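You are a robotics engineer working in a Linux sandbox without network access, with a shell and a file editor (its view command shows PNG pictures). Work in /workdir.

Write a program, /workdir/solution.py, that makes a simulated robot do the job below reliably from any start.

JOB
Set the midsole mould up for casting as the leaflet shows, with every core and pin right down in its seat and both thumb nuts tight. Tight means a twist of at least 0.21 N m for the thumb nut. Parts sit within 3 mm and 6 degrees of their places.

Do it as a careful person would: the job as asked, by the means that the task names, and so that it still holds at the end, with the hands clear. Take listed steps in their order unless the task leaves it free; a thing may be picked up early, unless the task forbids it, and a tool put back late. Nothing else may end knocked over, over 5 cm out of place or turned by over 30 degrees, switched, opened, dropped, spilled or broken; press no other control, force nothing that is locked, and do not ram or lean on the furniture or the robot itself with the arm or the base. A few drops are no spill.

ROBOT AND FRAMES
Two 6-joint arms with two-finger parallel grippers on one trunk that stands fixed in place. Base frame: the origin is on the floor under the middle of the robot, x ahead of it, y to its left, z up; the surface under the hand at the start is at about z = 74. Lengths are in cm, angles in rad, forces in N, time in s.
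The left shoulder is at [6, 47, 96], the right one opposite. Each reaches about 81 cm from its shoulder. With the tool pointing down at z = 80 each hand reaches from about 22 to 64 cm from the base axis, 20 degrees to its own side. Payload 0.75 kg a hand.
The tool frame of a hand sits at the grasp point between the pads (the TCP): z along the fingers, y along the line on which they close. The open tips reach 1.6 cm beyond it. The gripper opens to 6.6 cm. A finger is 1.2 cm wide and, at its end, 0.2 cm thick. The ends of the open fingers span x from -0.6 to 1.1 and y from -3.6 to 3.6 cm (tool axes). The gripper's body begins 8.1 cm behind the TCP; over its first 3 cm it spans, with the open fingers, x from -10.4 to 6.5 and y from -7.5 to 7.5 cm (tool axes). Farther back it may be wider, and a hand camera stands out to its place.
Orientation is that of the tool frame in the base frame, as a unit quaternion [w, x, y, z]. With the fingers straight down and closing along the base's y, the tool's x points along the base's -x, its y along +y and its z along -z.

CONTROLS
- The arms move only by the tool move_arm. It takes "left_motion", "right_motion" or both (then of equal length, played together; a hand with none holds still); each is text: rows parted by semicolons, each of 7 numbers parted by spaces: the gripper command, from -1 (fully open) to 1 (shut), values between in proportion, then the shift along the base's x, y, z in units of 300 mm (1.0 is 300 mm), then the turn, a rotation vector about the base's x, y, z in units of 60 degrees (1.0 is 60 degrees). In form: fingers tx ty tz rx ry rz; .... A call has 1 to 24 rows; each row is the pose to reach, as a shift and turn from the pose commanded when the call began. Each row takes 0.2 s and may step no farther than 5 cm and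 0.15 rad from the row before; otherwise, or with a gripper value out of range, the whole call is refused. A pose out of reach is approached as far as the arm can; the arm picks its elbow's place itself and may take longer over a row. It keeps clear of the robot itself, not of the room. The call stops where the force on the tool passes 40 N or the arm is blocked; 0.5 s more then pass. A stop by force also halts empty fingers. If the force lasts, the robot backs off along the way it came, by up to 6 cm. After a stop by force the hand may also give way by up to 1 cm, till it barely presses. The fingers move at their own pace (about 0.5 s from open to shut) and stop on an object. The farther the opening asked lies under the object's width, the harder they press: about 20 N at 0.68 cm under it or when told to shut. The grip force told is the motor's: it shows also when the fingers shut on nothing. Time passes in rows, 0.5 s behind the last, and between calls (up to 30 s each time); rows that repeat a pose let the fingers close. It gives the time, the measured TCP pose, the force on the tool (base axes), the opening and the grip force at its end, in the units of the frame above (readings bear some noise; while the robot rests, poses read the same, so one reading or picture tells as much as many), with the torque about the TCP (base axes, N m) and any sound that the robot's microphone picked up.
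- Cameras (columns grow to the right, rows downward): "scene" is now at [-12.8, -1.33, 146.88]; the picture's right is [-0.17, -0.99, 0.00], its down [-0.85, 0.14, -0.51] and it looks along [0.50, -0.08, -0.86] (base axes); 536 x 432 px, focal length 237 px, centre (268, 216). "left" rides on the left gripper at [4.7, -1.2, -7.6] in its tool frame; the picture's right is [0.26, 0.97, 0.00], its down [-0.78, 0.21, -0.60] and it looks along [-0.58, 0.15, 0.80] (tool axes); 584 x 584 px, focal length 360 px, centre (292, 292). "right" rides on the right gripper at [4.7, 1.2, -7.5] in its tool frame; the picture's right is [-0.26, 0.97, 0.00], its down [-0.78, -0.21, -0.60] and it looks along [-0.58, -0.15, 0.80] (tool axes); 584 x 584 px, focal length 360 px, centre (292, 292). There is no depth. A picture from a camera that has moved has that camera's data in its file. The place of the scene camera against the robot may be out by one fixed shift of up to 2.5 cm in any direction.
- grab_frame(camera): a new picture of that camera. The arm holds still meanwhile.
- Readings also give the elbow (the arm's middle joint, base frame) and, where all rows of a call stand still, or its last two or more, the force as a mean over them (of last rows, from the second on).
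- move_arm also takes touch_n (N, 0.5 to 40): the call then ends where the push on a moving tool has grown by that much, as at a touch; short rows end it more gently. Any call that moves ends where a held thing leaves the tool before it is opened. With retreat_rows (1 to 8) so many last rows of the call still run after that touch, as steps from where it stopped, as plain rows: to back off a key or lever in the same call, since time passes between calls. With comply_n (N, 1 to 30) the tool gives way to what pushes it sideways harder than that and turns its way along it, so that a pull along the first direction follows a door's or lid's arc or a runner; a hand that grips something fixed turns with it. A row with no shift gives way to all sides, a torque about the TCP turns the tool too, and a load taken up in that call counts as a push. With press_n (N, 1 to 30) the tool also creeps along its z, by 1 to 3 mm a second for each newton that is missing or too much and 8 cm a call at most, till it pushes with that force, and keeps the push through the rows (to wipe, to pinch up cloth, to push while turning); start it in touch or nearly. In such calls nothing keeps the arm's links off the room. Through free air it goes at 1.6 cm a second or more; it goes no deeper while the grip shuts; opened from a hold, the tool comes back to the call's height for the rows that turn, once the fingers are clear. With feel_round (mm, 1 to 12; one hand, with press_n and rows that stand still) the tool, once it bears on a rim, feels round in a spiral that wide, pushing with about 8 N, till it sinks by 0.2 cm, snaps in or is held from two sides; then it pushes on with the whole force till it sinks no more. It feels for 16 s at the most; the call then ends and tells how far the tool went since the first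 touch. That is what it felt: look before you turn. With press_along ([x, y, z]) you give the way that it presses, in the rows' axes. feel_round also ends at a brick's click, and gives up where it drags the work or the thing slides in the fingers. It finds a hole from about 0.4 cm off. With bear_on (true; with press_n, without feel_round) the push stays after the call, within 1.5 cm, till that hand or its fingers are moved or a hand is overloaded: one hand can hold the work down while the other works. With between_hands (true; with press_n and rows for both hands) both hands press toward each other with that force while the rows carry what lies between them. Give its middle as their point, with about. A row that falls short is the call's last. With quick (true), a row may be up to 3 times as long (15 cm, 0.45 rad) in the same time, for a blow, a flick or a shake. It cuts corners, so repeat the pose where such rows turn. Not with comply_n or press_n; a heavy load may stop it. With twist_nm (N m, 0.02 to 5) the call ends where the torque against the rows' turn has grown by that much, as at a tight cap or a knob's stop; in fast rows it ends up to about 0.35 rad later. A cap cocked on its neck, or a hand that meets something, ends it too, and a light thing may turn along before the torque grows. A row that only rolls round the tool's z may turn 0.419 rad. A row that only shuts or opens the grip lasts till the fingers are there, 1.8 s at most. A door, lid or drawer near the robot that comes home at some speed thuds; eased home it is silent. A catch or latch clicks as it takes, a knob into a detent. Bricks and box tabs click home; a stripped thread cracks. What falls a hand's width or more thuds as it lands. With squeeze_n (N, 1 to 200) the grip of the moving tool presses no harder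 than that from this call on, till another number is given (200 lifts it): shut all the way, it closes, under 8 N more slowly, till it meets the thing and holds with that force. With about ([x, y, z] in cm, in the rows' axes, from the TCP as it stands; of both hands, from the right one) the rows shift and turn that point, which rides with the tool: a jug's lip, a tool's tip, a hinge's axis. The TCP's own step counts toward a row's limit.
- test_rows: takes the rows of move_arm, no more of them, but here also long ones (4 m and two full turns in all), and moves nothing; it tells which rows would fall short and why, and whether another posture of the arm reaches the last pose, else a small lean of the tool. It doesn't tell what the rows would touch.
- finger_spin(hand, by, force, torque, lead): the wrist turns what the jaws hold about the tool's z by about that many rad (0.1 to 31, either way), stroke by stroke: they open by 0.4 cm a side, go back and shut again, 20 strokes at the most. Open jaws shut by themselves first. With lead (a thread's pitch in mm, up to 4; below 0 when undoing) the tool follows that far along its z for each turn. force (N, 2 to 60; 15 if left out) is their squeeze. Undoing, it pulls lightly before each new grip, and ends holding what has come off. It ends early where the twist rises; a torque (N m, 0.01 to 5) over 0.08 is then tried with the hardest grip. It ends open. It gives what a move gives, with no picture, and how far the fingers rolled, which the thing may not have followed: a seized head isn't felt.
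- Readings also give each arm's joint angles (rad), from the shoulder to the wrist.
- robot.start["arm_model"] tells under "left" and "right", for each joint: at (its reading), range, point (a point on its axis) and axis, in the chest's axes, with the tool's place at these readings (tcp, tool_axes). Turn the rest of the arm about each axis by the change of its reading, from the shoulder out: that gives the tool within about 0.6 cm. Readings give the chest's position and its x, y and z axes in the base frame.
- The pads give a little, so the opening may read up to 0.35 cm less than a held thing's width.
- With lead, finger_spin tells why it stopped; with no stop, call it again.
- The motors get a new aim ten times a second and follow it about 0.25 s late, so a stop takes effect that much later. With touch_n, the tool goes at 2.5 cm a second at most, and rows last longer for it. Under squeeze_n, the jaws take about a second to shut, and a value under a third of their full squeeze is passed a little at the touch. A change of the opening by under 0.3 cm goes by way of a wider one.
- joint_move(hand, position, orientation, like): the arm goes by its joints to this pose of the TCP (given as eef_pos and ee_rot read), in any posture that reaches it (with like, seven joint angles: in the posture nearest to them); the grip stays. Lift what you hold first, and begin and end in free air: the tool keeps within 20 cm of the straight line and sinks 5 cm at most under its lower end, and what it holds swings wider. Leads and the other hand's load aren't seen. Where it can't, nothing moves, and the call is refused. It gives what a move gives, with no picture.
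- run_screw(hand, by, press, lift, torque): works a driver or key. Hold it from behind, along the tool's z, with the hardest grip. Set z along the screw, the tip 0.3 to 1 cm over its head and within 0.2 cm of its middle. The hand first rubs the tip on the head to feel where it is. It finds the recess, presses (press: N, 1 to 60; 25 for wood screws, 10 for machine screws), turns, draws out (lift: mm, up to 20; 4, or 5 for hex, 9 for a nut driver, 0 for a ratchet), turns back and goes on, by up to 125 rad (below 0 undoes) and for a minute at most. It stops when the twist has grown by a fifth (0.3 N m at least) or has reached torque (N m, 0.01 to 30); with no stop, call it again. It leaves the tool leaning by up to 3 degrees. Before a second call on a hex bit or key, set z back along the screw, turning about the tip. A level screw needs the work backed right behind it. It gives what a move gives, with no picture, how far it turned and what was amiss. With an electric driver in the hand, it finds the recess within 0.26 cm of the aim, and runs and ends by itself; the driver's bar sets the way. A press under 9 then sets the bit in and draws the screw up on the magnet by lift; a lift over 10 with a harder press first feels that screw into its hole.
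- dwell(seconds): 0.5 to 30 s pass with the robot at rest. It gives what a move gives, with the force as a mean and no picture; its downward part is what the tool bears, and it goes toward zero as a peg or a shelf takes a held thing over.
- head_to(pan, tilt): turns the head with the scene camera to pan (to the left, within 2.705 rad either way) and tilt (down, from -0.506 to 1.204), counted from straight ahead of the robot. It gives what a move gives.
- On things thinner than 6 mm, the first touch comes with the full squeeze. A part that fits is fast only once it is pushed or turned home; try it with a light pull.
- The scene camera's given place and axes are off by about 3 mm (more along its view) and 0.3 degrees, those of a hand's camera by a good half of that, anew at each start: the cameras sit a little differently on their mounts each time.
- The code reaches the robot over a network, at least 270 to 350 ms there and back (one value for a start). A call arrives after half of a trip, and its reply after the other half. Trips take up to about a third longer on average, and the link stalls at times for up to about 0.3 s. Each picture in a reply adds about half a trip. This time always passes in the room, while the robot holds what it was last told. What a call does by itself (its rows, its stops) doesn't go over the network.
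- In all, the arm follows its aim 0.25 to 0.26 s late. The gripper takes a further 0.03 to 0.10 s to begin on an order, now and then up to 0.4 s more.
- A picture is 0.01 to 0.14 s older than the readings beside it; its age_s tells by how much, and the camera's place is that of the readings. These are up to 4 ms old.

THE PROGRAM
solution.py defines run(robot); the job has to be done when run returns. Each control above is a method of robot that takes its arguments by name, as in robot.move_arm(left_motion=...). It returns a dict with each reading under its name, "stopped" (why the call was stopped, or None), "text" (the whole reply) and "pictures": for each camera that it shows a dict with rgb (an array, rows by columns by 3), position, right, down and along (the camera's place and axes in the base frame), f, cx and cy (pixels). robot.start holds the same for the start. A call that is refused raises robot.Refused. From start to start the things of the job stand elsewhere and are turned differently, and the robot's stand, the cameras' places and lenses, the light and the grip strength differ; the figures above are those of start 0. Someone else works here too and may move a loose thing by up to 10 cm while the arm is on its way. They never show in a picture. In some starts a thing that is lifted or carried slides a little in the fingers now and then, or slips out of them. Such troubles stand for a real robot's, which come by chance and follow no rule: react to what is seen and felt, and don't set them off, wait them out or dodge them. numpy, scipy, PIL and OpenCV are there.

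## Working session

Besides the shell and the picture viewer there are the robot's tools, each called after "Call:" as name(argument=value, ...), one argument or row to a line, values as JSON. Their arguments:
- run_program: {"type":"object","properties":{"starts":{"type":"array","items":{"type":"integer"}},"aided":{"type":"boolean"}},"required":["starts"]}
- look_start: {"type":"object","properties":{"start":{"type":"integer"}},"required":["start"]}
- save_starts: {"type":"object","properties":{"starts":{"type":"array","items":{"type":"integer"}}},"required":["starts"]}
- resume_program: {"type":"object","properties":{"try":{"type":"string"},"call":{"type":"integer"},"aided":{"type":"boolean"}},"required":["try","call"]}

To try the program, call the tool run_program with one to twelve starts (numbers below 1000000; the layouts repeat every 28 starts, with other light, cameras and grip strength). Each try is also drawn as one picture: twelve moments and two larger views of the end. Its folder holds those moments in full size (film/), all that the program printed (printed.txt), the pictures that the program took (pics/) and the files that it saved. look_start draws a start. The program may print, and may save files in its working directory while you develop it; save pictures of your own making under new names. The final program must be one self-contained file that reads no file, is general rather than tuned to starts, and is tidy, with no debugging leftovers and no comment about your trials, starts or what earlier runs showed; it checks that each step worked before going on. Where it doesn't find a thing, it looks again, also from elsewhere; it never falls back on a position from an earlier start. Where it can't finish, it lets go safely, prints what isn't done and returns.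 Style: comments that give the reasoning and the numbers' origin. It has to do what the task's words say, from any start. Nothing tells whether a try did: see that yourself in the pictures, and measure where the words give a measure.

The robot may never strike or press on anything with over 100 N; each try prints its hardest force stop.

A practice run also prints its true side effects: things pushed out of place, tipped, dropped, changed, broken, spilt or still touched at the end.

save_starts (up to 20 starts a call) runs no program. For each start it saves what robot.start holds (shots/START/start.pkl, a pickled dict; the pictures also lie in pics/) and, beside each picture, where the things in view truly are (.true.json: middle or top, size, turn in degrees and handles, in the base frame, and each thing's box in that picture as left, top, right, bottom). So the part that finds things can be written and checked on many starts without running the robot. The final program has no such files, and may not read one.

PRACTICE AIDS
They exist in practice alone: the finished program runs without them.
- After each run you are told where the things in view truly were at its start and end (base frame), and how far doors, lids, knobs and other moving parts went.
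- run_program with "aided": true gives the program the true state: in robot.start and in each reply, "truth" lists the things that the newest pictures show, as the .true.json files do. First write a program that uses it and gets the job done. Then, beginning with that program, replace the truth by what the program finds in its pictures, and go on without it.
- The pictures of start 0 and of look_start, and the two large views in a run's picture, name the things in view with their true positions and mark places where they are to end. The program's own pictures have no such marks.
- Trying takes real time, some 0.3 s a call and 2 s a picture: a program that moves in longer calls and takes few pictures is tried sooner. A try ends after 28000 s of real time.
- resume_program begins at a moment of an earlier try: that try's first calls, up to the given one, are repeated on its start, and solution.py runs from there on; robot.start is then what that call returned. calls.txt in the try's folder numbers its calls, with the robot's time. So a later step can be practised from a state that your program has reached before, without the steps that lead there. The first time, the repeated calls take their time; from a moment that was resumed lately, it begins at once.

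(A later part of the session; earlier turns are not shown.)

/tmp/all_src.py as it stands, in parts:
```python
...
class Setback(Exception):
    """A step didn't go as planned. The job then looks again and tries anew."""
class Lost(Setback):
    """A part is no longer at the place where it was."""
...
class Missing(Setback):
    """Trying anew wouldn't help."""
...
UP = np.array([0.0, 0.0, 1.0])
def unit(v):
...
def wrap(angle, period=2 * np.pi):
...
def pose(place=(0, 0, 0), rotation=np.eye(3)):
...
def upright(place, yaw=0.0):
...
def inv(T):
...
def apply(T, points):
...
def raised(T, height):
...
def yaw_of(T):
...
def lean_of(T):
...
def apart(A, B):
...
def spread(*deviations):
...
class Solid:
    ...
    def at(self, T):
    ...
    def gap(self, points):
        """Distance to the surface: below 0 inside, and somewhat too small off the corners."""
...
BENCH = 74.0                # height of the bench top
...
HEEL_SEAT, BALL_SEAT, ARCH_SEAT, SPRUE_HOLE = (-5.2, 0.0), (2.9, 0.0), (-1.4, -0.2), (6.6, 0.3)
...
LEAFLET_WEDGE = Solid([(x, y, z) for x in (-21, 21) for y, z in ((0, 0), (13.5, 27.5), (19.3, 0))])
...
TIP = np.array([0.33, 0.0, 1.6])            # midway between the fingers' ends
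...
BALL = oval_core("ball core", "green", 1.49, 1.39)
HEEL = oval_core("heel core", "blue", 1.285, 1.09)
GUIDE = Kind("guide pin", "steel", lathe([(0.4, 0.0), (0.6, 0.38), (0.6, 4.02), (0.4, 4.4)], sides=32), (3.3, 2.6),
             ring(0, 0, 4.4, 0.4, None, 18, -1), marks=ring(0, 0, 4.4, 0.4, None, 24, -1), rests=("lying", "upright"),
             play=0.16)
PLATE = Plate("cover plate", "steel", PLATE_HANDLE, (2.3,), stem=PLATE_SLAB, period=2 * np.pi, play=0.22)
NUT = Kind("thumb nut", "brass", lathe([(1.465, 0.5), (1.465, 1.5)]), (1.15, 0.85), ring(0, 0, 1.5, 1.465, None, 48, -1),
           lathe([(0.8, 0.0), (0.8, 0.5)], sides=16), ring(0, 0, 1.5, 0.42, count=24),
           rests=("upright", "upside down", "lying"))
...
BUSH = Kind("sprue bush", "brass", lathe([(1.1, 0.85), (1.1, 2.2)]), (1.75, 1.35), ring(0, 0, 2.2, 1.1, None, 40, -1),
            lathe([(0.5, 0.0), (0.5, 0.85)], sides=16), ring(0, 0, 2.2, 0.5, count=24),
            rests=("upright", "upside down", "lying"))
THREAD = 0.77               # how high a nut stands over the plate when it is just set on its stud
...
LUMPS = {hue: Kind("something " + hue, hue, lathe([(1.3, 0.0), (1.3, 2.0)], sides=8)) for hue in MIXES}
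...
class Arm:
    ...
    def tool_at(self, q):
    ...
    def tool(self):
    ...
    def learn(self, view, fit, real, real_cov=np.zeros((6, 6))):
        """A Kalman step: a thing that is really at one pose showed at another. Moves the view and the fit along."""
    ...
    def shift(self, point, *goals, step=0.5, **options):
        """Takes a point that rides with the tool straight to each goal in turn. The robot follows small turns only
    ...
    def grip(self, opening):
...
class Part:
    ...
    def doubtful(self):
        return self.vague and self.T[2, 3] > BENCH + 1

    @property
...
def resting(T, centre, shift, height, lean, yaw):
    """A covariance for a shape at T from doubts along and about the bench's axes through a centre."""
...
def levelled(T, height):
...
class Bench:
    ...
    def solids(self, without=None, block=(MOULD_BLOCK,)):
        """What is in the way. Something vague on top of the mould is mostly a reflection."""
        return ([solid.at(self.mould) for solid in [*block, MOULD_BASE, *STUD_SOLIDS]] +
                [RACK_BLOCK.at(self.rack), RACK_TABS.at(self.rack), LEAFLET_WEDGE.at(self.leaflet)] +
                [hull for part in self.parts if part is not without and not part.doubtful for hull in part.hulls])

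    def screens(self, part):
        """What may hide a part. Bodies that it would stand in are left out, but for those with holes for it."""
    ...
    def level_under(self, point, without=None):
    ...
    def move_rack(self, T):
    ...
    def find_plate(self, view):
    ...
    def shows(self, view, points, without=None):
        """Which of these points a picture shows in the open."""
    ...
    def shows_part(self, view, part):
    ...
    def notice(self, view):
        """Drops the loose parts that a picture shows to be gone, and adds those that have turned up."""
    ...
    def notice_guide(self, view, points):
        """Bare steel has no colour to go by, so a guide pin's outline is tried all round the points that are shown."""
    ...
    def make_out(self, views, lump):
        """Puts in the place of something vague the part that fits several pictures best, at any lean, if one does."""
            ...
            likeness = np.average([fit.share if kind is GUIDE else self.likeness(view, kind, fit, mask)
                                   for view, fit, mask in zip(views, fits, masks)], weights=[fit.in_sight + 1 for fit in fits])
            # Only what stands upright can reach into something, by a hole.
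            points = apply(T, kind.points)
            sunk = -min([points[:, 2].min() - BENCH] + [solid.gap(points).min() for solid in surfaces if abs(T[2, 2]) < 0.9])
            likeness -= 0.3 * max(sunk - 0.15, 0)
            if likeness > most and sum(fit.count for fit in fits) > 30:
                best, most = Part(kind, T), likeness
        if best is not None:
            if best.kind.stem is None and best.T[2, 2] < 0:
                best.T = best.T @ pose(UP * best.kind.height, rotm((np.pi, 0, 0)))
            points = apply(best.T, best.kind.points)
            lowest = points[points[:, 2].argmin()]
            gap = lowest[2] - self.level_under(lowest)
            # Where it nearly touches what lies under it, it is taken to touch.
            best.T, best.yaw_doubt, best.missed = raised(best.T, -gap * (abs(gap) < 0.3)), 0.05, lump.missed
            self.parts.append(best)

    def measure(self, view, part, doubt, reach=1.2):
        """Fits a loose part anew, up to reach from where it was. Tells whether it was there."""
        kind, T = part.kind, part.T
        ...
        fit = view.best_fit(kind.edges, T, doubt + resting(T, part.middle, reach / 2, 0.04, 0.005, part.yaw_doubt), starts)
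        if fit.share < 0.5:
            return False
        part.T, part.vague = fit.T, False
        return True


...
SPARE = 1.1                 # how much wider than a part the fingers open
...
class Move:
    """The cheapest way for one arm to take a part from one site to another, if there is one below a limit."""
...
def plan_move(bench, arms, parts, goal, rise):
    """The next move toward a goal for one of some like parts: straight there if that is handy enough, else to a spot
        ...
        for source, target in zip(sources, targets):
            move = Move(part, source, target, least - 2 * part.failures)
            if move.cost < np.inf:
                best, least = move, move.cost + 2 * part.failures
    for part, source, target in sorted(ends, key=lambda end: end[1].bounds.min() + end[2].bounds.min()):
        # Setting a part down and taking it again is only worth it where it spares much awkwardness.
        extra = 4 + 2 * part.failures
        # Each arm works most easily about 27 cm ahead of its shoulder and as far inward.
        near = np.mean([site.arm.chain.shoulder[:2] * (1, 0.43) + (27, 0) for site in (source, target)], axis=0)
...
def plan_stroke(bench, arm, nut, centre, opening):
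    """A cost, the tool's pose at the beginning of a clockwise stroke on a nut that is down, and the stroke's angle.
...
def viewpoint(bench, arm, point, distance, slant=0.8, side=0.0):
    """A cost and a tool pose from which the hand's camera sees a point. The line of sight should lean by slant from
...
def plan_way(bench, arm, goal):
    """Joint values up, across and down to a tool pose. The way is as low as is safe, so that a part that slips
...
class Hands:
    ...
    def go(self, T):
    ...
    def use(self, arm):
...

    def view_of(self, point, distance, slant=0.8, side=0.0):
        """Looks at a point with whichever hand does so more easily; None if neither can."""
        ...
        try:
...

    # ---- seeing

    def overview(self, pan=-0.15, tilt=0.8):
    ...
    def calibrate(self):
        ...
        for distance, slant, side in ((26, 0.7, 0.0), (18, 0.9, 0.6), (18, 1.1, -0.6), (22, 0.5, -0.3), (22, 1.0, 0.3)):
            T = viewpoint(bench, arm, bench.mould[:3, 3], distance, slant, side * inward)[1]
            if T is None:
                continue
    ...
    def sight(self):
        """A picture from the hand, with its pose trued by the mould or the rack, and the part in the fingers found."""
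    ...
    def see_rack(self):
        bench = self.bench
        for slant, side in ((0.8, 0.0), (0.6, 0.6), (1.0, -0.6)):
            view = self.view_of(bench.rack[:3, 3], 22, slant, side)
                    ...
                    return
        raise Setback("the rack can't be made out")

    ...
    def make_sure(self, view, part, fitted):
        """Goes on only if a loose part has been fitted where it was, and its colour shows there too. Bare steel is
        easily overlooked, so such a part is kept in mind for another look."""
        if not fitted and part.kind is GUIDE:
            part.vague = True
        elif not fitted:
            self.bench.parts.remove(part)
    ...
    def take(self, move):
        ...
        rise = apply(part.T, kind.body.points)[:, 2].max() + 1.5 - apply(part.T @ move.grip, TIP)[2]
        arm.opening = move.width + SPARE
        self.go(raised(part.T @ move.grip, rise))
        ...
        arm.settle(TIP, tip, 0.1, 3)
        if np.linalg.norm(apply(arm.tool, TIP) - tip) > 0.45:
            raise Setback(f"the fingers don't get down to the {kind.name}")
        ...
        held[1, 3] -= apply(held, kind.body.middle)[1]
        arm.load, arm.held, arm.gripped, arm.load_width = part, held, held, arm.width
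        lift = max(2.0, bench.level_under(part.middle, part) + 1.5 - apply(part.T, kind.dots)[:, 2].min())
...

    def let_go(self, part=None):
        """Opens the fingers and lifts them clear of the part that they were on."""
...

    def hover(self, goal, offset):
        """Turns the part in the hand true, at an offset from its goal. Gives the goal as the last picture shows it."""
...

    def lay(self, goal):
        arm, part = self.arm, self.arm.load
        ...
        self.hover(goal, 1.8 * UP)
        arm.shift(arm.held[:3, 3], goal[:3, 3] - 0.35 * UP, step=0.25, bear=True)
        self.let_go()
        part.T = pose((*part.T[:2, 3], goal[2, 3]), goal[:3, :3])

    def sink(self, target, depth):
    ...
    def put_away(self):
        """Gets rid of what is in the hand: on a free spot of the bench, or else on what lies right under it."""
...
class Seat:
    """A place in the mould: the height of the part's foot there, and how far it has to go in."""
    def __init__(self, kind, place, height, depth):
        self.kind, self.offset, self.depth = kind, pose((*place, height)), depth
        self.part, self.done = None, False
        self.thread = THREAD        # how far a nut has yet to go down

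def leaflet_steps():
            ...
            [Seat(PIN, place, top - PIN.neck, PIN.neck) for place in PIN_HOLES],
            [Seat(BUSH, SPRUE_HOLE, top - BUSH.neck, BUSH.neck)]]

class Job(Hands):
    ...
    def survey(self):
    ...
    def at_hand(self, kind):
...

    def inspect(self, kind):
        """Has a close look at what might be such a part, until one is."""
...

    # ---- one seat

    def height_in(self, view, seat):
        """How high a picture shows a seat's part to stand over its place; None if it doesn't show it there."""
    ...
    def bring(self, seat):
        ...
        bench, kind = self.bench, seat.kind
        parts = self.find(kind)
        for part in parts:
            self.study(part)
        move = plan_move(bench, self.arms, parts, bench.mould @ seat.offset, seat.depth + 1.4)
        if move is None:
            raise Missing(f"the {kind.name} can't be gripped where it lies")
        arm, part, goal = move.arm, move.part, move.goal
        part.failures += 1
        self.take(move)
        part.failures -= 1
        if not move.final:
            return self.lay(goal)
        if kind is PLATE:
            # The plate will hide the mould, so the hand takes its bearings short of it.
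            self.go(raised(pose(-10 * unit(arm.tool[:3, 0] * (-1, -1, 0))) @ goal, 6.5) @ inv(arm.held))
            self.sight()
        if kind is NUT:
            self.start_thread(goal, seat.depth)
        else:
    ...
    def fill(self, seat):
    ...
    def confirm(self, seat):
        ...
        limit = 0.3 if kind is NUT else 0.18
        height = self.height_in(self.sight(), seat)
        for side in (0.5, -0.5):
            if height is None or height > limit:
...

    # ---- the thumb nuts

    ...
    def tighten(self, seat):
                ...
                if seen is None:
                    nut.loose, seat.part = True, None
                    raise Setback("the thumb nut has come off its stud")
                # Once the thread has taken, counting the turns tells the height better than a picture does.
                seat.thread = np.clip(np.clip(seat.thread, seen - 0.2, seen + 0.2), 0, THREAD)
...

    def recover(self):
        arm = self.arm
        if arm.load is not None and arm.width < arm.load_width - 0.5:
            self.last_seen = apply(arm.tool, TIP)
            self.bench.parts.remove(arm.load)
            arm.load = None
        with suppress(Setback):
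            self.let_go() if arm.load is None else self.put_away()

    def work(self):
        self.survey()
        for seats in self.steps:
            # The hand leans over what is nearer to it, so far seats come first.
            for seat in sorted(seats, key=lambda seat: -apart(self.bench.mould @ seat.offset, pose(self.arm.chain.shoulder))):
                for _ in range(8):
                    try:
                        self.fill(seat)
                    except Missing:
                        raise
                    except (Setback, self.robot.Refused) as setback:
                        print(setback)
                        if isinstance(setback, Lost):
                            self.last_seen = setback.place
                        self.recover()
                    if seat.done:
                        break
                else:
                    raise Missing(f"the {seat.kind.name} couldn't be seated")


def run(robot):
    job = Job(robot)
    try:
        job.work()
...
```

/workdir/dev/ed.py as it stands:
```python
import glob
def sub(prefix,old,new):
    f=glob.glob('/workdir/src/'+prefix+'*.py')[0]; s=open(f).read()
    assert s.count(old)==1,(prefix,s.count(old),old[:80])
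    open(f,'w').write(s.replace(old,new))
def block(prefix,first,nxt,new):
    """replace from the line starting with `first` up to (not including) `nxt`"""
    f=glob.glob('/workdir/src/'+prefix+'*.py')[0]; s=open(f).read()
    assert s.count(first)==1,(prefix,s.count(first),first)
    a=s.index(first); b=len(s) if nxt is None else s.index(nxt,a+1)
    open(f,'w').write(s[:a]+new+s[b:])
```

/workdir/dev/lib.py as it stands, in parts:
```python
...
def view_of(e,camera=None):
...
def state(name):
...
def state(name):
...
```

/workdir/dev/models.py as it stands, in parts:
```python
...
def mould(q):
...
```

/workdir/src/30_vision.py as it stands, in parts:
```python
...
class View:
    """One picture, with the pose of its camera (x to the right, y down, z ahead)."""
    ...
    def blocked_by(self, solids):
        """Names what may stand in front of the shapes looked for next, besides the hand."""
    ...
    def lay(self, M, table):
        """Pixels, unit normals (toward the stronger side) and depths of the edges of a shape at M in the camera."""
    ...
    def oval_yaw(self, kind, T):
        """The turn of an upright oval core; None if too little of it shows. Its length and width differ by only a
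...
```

```bash
cd /workdir; cat > /tmp/e.py <<'E'
exec(open('/workdir/dev/ed.py').read())
sub('60','''            move = Move(part, source, target, least - 2 * part.failures)
            if move.cost < np.inf:
                best, least = move, move.cost + 2 * part.failures
    for part, source, target in sorted(ends, key=lambda end: end[1].bounds.min() + end[2].bounds.min()):
        # Setting a part down and taking it again is only worth it where it spares much awkwardness.
        extra = 4 + 2 * part.failures
''','''            move = Move(part, source, target, least)
            if move.cost < np.inf:
                best, least = move, move.cost
    # Setting a part down and taking it again is only worth it where it spares much awkwardness.
    extra = 4
    for part, source, target in sorted(ends, key=lambda end: end[1].bounds.min() + end[2].bounds.min()):
''')
sub('50','''        return self.vague and self.T[2, 3] > BENCH + 1
''','''        """A patch of colour on top of the mould is mostly a reflection."""
        return self.kind in LUMPS.values() and self.T[2, 3] > BENCH + 1

    def doubt(self):
        """Has the part made out anew before it is handled."""
        self.loose, self.vague, self.looks = True, True, 1
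''')
sub('50','''        """What is in the way. Something vague on top of the mould is mostly a reflection."""
''','')
sub('50','''        if best is not None:
            if best.kind.stem''','''        if best is None and lump.kind is not GUIDE:
            lump.looks = 3
            self.parts.append(lump)
        elif best is not None:
            if best.kind.stem''')
sub('70','''        if not fitted and part.kind is GUIDE:
            part.vague = True
''','''        if not fitted and part.kind is GUIDE:
            part.doubt()
''')
sub('70','arm.opening = move.width + SPARE','arm.opening = move.take_opening')
block('70','''        if np.linalg.norm(apply(arm.tool, TIP) - tip) > 0.45:''','''        arm.load, arm.held, arm.gripped''','''        there = np.linalg.norm(apply(arm.tool, TIP) - tip) < 0.45
        if there:
            arm.grip(0)
        # The pads give by about 0.15; the nut's flats and corners differ by 0.2.
        if not there or not -0.45 < arm.width - move.width < 0.2:
            part.missed.append(aim)
            part.doubt()
            self.let_go(part, move.take_opening)
            raise Setback(f"the fingers didn't close on the {kind.name}")
        held = inv(arm.tool) @ part.T
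        held[1, 3] -= (apply(held, kind.body.middle) - apply(inv(move.grip), kind.body.middle))[1]
''')
block('70','    def let_go(self','    def hover','''    def let_go(self, part=None, opening=None):
        """Opens the fingers and lifts them clear of the part that they were on."""
        arm = self.arm
        if arm.load is not None:
            part, arm.load = arm.load, None
            part.T, part.loose, part.yaw_doubt = arm.tool @ arm.held, True, 0.1
        top = apply(arm.tool, TIP)[2] + 1.0 if part is None else apply(part.T, part.kind.points)[:, 2].max()
        arm.grip(opening or arm.opening or min(arm.width + SPARE, arm.FULL_WIDTH))
        arm.shift(TIP, np.r_[apply(arm.tool, TIP)[:2], max(top + 1.8, apply(arm.tool, TIP)[2])])

''')
sub('70','''    def lay(self, goal):''','''    def lay(self, goal, opening=None):''')
sub('70','''step=0.25, bear=True)
        self.let_go()''','''step=0.25, bear=True)
        self.let_go(part, opening)''')
sub('70','''            T = viewpoint(bench, arm, bench.mould[:3, 3], distance, slant, side * inward)[1]
''','''            T = min((viewpoint(bench, arm, apply(bench.mould, (x, 0, 0)), distance, slant, side * inward) for x in (0, -6, 6)),
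                    key=lambda choice: choice[0] - 3 * (choice is None))[1]
''')
block('80','    def inspect(self','    # ---- one seat','''    def see_plate(self, part):
        """At first the plate is taken to lie level, though either way round."""
        slant, side, height, lean = ((0.8, 0.0, 0.04, 0.003), (0.4, 0.5, 1.0, 0.1), (0.7, -0.7, 1.0, 0.1))[part.looks - 1]
        view = self.view_of(part.middle, 22, slant, side)
        if view is not None:
            view.blocked_by(self.bench.screens(part))
            fit = max((view.find(PLATE.edges, T, self.arm.doubt(view, T) + resting(T, T[:3, 3], 1.5, height, lean, 0.1), 0.12)
                       for T in (part.T, part.T @ upright((0, 0, 0), np.pi))), key=lambda fit: fit.count)
            if fit.share > 0.6:
                part.T, part.vague = fit.T, False

    def inspect(self, kind, count=1):
        """Has a close look at what might be such a part, until so many are at hand. Tells whether they are."""
        bench = self.bench
        for _ in range(16):
            vague = [part for part in bench.parts if part.vague and part.kind.hue == kind.hue and part.looks < 3 and
                     (part.kind is PLATE) == (kind is PLATE)]
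            if len(self.at_hand(kind)) >= count or not vague:
                break
            part = min(vague, key=lambda part: np.linalg.norm(part.middle - self.arm.chain.shoulder) +
                       10 * part.looks + 100 * part.doubtful)
            part.looks += 1
            if kind is PLATE:
                self.see_plate(part)
            elif part.looks == 1 and kind is not GUIDE:
                for view in self.views_of(part.middle, 17, [(0.8, 0.0)]):
                    bench.notice(view)
            elif views := list(self.views_of(part.middle, 14, [(0.7, -0.9), (0.3, 0.0), (0.7, 0.9)])):
                bench.make_out(views, part)
        return len(self.at_hand(kind)) >= count

    def sweep(self, kind, points, near, count=1):
        """Looks at these points with the hands' cameras, the nearest first, until so many such parts are at hand."""
        while not self.inspect(kind, count):
            if not len(points):
                return False
            point = points[np.linalg.norm(points - near, axis=1).argmin()]
            done = np.linalg.norm(points - point, axis=1) < 2
            for view in self.views_of(point, 21, [(0.4, 0.0)]):
                self.bench.notice(view)
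                done |= self.bench.shows(view, points) & (np.linalg.norm(points - view.camera[:3, 3], axis=1) < 30)
                if kind is GUIDE:
                    self.bench.notice_guide(view, points[done])
            points = points[~done]
        return True

    def find(self, kind):
        """Sees to it that a part of this kind is at hand. One that has gone astray is looked for at once, where it
        was last seen. Then it looks from the head, then where the head can't see, and then everywhere in reach."""
        bench = self.bench
        if self.last_seen is None and self.inspect(kind):
            return
        near = bench.mould[:3, 3] if self.last_seen is None else self.last_seen
        points = np.array([(x, y, bench.level_under(np.array([x, y, 0.0])) + 1.0)
                           for x, y in View.GRID[::8, ::8][bench.top[::8, ::8]]
                           if min(np.linalg.norm(arm.chain.shoulder[:2] - (x, y)) for arm in self.arms) < 72])
        points = points[LEAFLET_WEDGE.at(bench.leaflet).gap(points) > 0]
        if self.last_seen is not None and kind is not PLATE:
            count = sum(seat.kind is kind and seat.part is None for seats in self.steps for seat in seats)
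            self.sweep(kind, points[np.linalg.norm((points - near)[:, :2], axis=1) < 11], near, count)
        self.last_seen = None
        if self.inspect(kind):
            return
        view = self.overview()
        bench.notice(view)
        if kind is PLATE:
            bench.find_plate(view)
        elif not self.sweep(kind, points[~bench.shows(view, points)], near):
            # It may have been taken for another part of its colour.
            for part in bench.parts:
                if part.loose and part.kind.hue == kind.hue and part.kind is not PLATE:
                    part.doubt()
            self.sweep(kind, points, near)
        if not self.inspect(kind):
            raise Missing(f"no {kind.name} is to be found")

    def study(self, part):
        """Looks from several sides at an oval core, whose turn one picture tells only to about 2 degrees."""
        bench, kind = self.bench, part.kind
        if kind in (BALL, HEEL) and part.yaw_doubt > 0.005 and lean_of(part.T) < 0.1:
            yaw, turns = yaw_of(part.T), []
            for view in self.views_of(apply(part.T, UP * kind.height), 10.5, [(0.8, side) for side in (-1.2, -0.4, 0.4, 1.2)]):
                if bench.shows_part(view, part):
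                    fitted = bench.measure(view, part, self.arm.doubt(view, part.T))
                    seen = view.oval_yaw(kind, part.T) if fitted else None
                    if seen is not None:
                        turns.append(wrap(seen - yaw, np.pi))
                    if part.loose:
                        self.make_sure(view, part, fitted)
            if turns:
                part.T, part.yaw_doubt = upright(part.T[:3, 3], yaw + np.median(turns)), 0.002

''')
sub('80','''    def height_in(self, view, seat):''','''    def height_in(self, view, seat, least_share=0.5):''')
sub('80','''        if fit.share < 0.5:
            return None
        part.T = inv(self.seen)''','''        if fit.share < least_share:
            return None
        part.T = inv(self.seen)''')
block('80','''        parts = self.find(kind)''','''        if kind is NUT:
            self.start_thread''','''        self.find(kind)
        parts = self.at_hand(kind)
        for part in parts:
            self.study(part)
        move = plan_move(bench, self.arms, parts, bench.mould @ seat.offset, seat.depth + 1.4)
        if move is None:
            parts[0].doubt()
            raise Setback(f"the {kind.name} can't be gripped where it lies")
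        arm, part, goal = move.arm, move.part, move.goal
        self.take(move)
        if not move.final:
            return self.lay(goal, move.leave_opening)
        if kind is PLATE:
            # The plate will hide the mould, so the hand takes its bearings short of it.
            T = raised(goal, 6.5) @ inv(arm.held)
            self.go(pose(10 * unit(T[:3, 0] * (1, 1, 0))) @ T)
            self.sight()
''')
sub('80','''        self.let_go()
        part.loose, seat.part, seat.thread, self.last_seen = False, part, THREAD, None
''','''        self.let_go(part, move.leave_opening)
        part.loose, seat.part, seat.thread = False, part, THREAD
''')
block('80','''        height = self.height_in(self.sight(), seat)
        for side''','''    # ---- the thumb nuts''','''        # A core that sits cocked on its pocket's edge still matches half of the edges of a level one.
        height = self.height_in(self.sight(), seat, 0.72)
        if height is None or height > limit:
            for view in self.views_of(part.middle, 13, [(0.9, 0.5), (0.9, -0.5), (0.6, 0.0)]):
                height = self.height_in(view, seat, 0.6)
                if height is not None and height <= limit:
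                    break
            else:
                if kind is not NUT:
                    seat.part = part.doubt()
                raise Setback(f"the {kind.name} isn't down in its seat")
        self.study(part)
        if kind in (BALL, HEEL) and abs(wrap(yaw_of(inv(self.bench.mould) @ part.T), np.pi)) > 0.06:
            part.loose, seat.part = True, None
            raise Setback(f"the {kind.name} is turned in its seat")

''')
sub('80','''                    seat.part = part.doubt()
''','''                    part.doubt()
                    seat.part, self.last_seen = None, part.middle
''')
sub('80','''                    nut.loose, seat.part = True, None
                    raise Setback("the thumb nut has come off its stud")
''','''                    nut.doubt()
                    seat.part = None
                    raise Lost(nut.middle, "the thumb nut has come off its stud")
''')
block('80','    def recover(self):','def run(robot)','''    def recover(self):
        arm, part = self.arm, self.arm.load
        if part is not None and arm.width < arm.load_width - 0.5:
            # What has slipped out is first looked for straight under the hand.
            T, arm.load = arm.tool @ arm.held, None
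            fall = apply(T, part.kind.points)[:, 2].min() - self.bench.level_under(apply(T, part.kind.body.middle), part)
            part.T, part.loose, part.vague, part.looks = raised(T, -max(fall, 0)), True, True, 0
            self.last_seen = part.middle
        with suppress(Setback):
            self.let_go(part) if arm.load is None else self.put_away()

    def work(self):
        self.survey()
        for seats in self.steps:
            # The hand leans over what is nearer to it, so far seats come first. One that gives trouble waits.
            seats.sort(key=lambda seat: -apart(self.bench.mould @ seat.offset, pose(self.arm.chain.shoulder)))
            while empty := [seat for seat in seats if not seat.done]:
                seat = min(empty, key=lambda seat: seat.tries // 4)
                if seat.tries == 12:
                    raise Missing(f"the {seat.kind.name} couldn't be seated")
                seat.tries += 1
                try:
                    self.fill(seat)
                except Missing:
                    raise
                except (Setback, self.robot.Refused) as setback:
                    print(setback)
                    if isinstance(setback, Lost):
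                        self.last_seen = setback.place
                    self.recover()


''')
sub('80','''        self.part, self.done = None, False
''','''        self.part, self.done, self.tries = None, False, 0
''')
sub('80','''                    part.doubt()
                    seat.part, self.last_seen = None, part.middle
                raise Setback(f"the {kind.name} isn't down in its seat")''','''                    part.doubt()
                    seat.part = None
                raise Lost(part.middle, f"the {kind.name} isn't down in its seat")''')
block('70','    def view_of(self','    # ---- seeing','''    def views_of(self, point, distance, ways):
        """Pictures of a point, one for each slant and side that a hand can get to, by the hand that does so best."""
        for slant, side in ways:
            choices = [(*viewpoint(self.bench, arm, point, distance, slant, side), arm) for arm in self.arms]
            _, T, arm = min(choices, key=lambda choice: choice[0] + 1.5 * (choice[2] is not self.arm))
            if T is not None and not arm.calibrated:
                self.use(arm)
                yield from self.views_of(point, distance, [(slant, side)])
            elif T is not None:
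                self.use(arm)
                arm.opening = arm.FULL_WIDTH
                try:
                    self.go(T)
                except Setback:
                    continue
                yield self.sight()

''')
block('70','''        for slant, side in ((0.8, 0.0), (0.6, 0.6), (1.0, -0.6)):''','''        raise Setback("the rack can't''','''        for view in self.views_of(bench.rack[:3, 3], 22, [(0.8, 0.0), (0.6, 0.6), (1.0, -0.6)]):
            view.blocked_by([])
            loose = spread(1, 1, 0.03, 0.001, 0.001, 0.03)
            fit = view.find(rack_edges, bench.rack, self.arm.doubt(view, bench.rack) + loose, 0.1)
            if fit.share > 0.55 and fit.count > 40:
                self.arm.learn(view, fit, bench.rack, loose)
                bench.move_rack(levelled(fit.T, bench.rack[2, 3]))
                bench.rack_known = True
                bench.notice(view)
                return
''')
sub('80','[Seat(BUSH, SPRUE_HOLE, top - BUSH.neck, BUSH.neck)]]','[Seat(BUSH, SPRUE_HOLE, top - 0.7, 0.7)]]')
E
python3 /tmp/e.py; grep -n "view_of\|askew" src/*.py; cat > /tmp/t.py <<'E'
exec(open('/workdir/dev/lib.py').read())
j=state('027_start26_209'); b=j.bench; arm=j.arms[1]; print(b.mould[:3,3],arm.chain.shoulder,arm.calibrated)
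for d,s,sd in ((26, 0.7, 0.0), (18, 0.9, 0.6), (18, 1.1, -0.6), (22, 0.5, -0.3), (22, 1.0, 0.3)):
    for x in (0,-6,6):
        c,T=viewpoint(b,arm,apply(b.mould,(x,0,0)),d,s,-sd); print(d,s,sd,x,c,None if T is None else apply(inv(b.mould),apply(T,arm.mount[:3,3])).round(1))
j=state('027_start12_808'); arm=j.arm
for p in ((58,-49.4,75),(42,-49,75)):
    T=viewpoint(j.bench,arm,np.array(p),21,0.4)[1]; print(arm.tool[:3,3],len(plan_way(j.bench,arm,T)))
j=state('027_start8_331'); arm=j.arm; b=j.bench
seat=[s for s in j.steps[5] if s.part][0]; nut=seat.part; centre=apply(b.mould,seat.offset[:3,3])
c,first,span=plan_stroke(b,arm,nut,centre,NUT.width+1.7); print([arm.tool_at(q)[:3,3].round(1) for q in plan_way(b,arm,raised(first,THREAD+2))][:8])
E
python3 /tmp/t.py;  grep -c calls /tmp/rec.txt
```

```text
src/80_job.py:58:        view = self.view_of(part.middle, 22, slant, side)
[ 54.467 -12.776  77.8  ] [ 6.   47.01 95.99] False
26 0.7 0.0 0 inf None
26 0.7 0.0 -6 0.34227104885773885 [-16.7 -15.   18.3]
26 0.7 0.0 6 1.4265850697888833 [ -9.2 -16.7  18.4]
18 0.9 0.6 0 inf None
18 0.9 0.6 -6 1.1235805380802704 [-20.2  -6.5  12.8]
18 0.9 0.6 6 3.2453531822759514 [ -7.8 -14.6  12. ]
18 1.1 -0.6 0 inf None
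18 1.1 -0.6 -6 1.9204349009881176 [ -8.2 -15.5  12.8]
18 1.1 -0.6 6 2.6592889621625098 [ -3.8 -17.6  12. ]
22 0.5 -0.3 0 inf None
22 0.5 -0.3 -6 1.465859700719357 [-14.5 -12.1  16.3]
22 0.5 -0.3 6 3.8488389070027056 [ -8.9 -16.4  18.1]
22 1.0 0.3 0 inf None
22 1.0 0.3 -6 0.3403312531840628 [-19.8 -11.   13.1]
22 1.0 0.3 6 1.0801779601626493 [ -7.  -13.7  11.3]
[ 71.605 -15.516  92.325] 25
[ 71.605 -15.516  92.325] 31
[array([58.3,  5.6, 84.1]), array([57.9,  5.9, 84.9]), array([57.9,  5.9, 84.9]), array([57.9,  5.9, 84.9]), array([57.8,  6. , 84.9]), array([57.8,  6.1, 84.9]), array([57.7,  6.1, 84.9]), array([57.7,  6.2, 84.9])]
9
```

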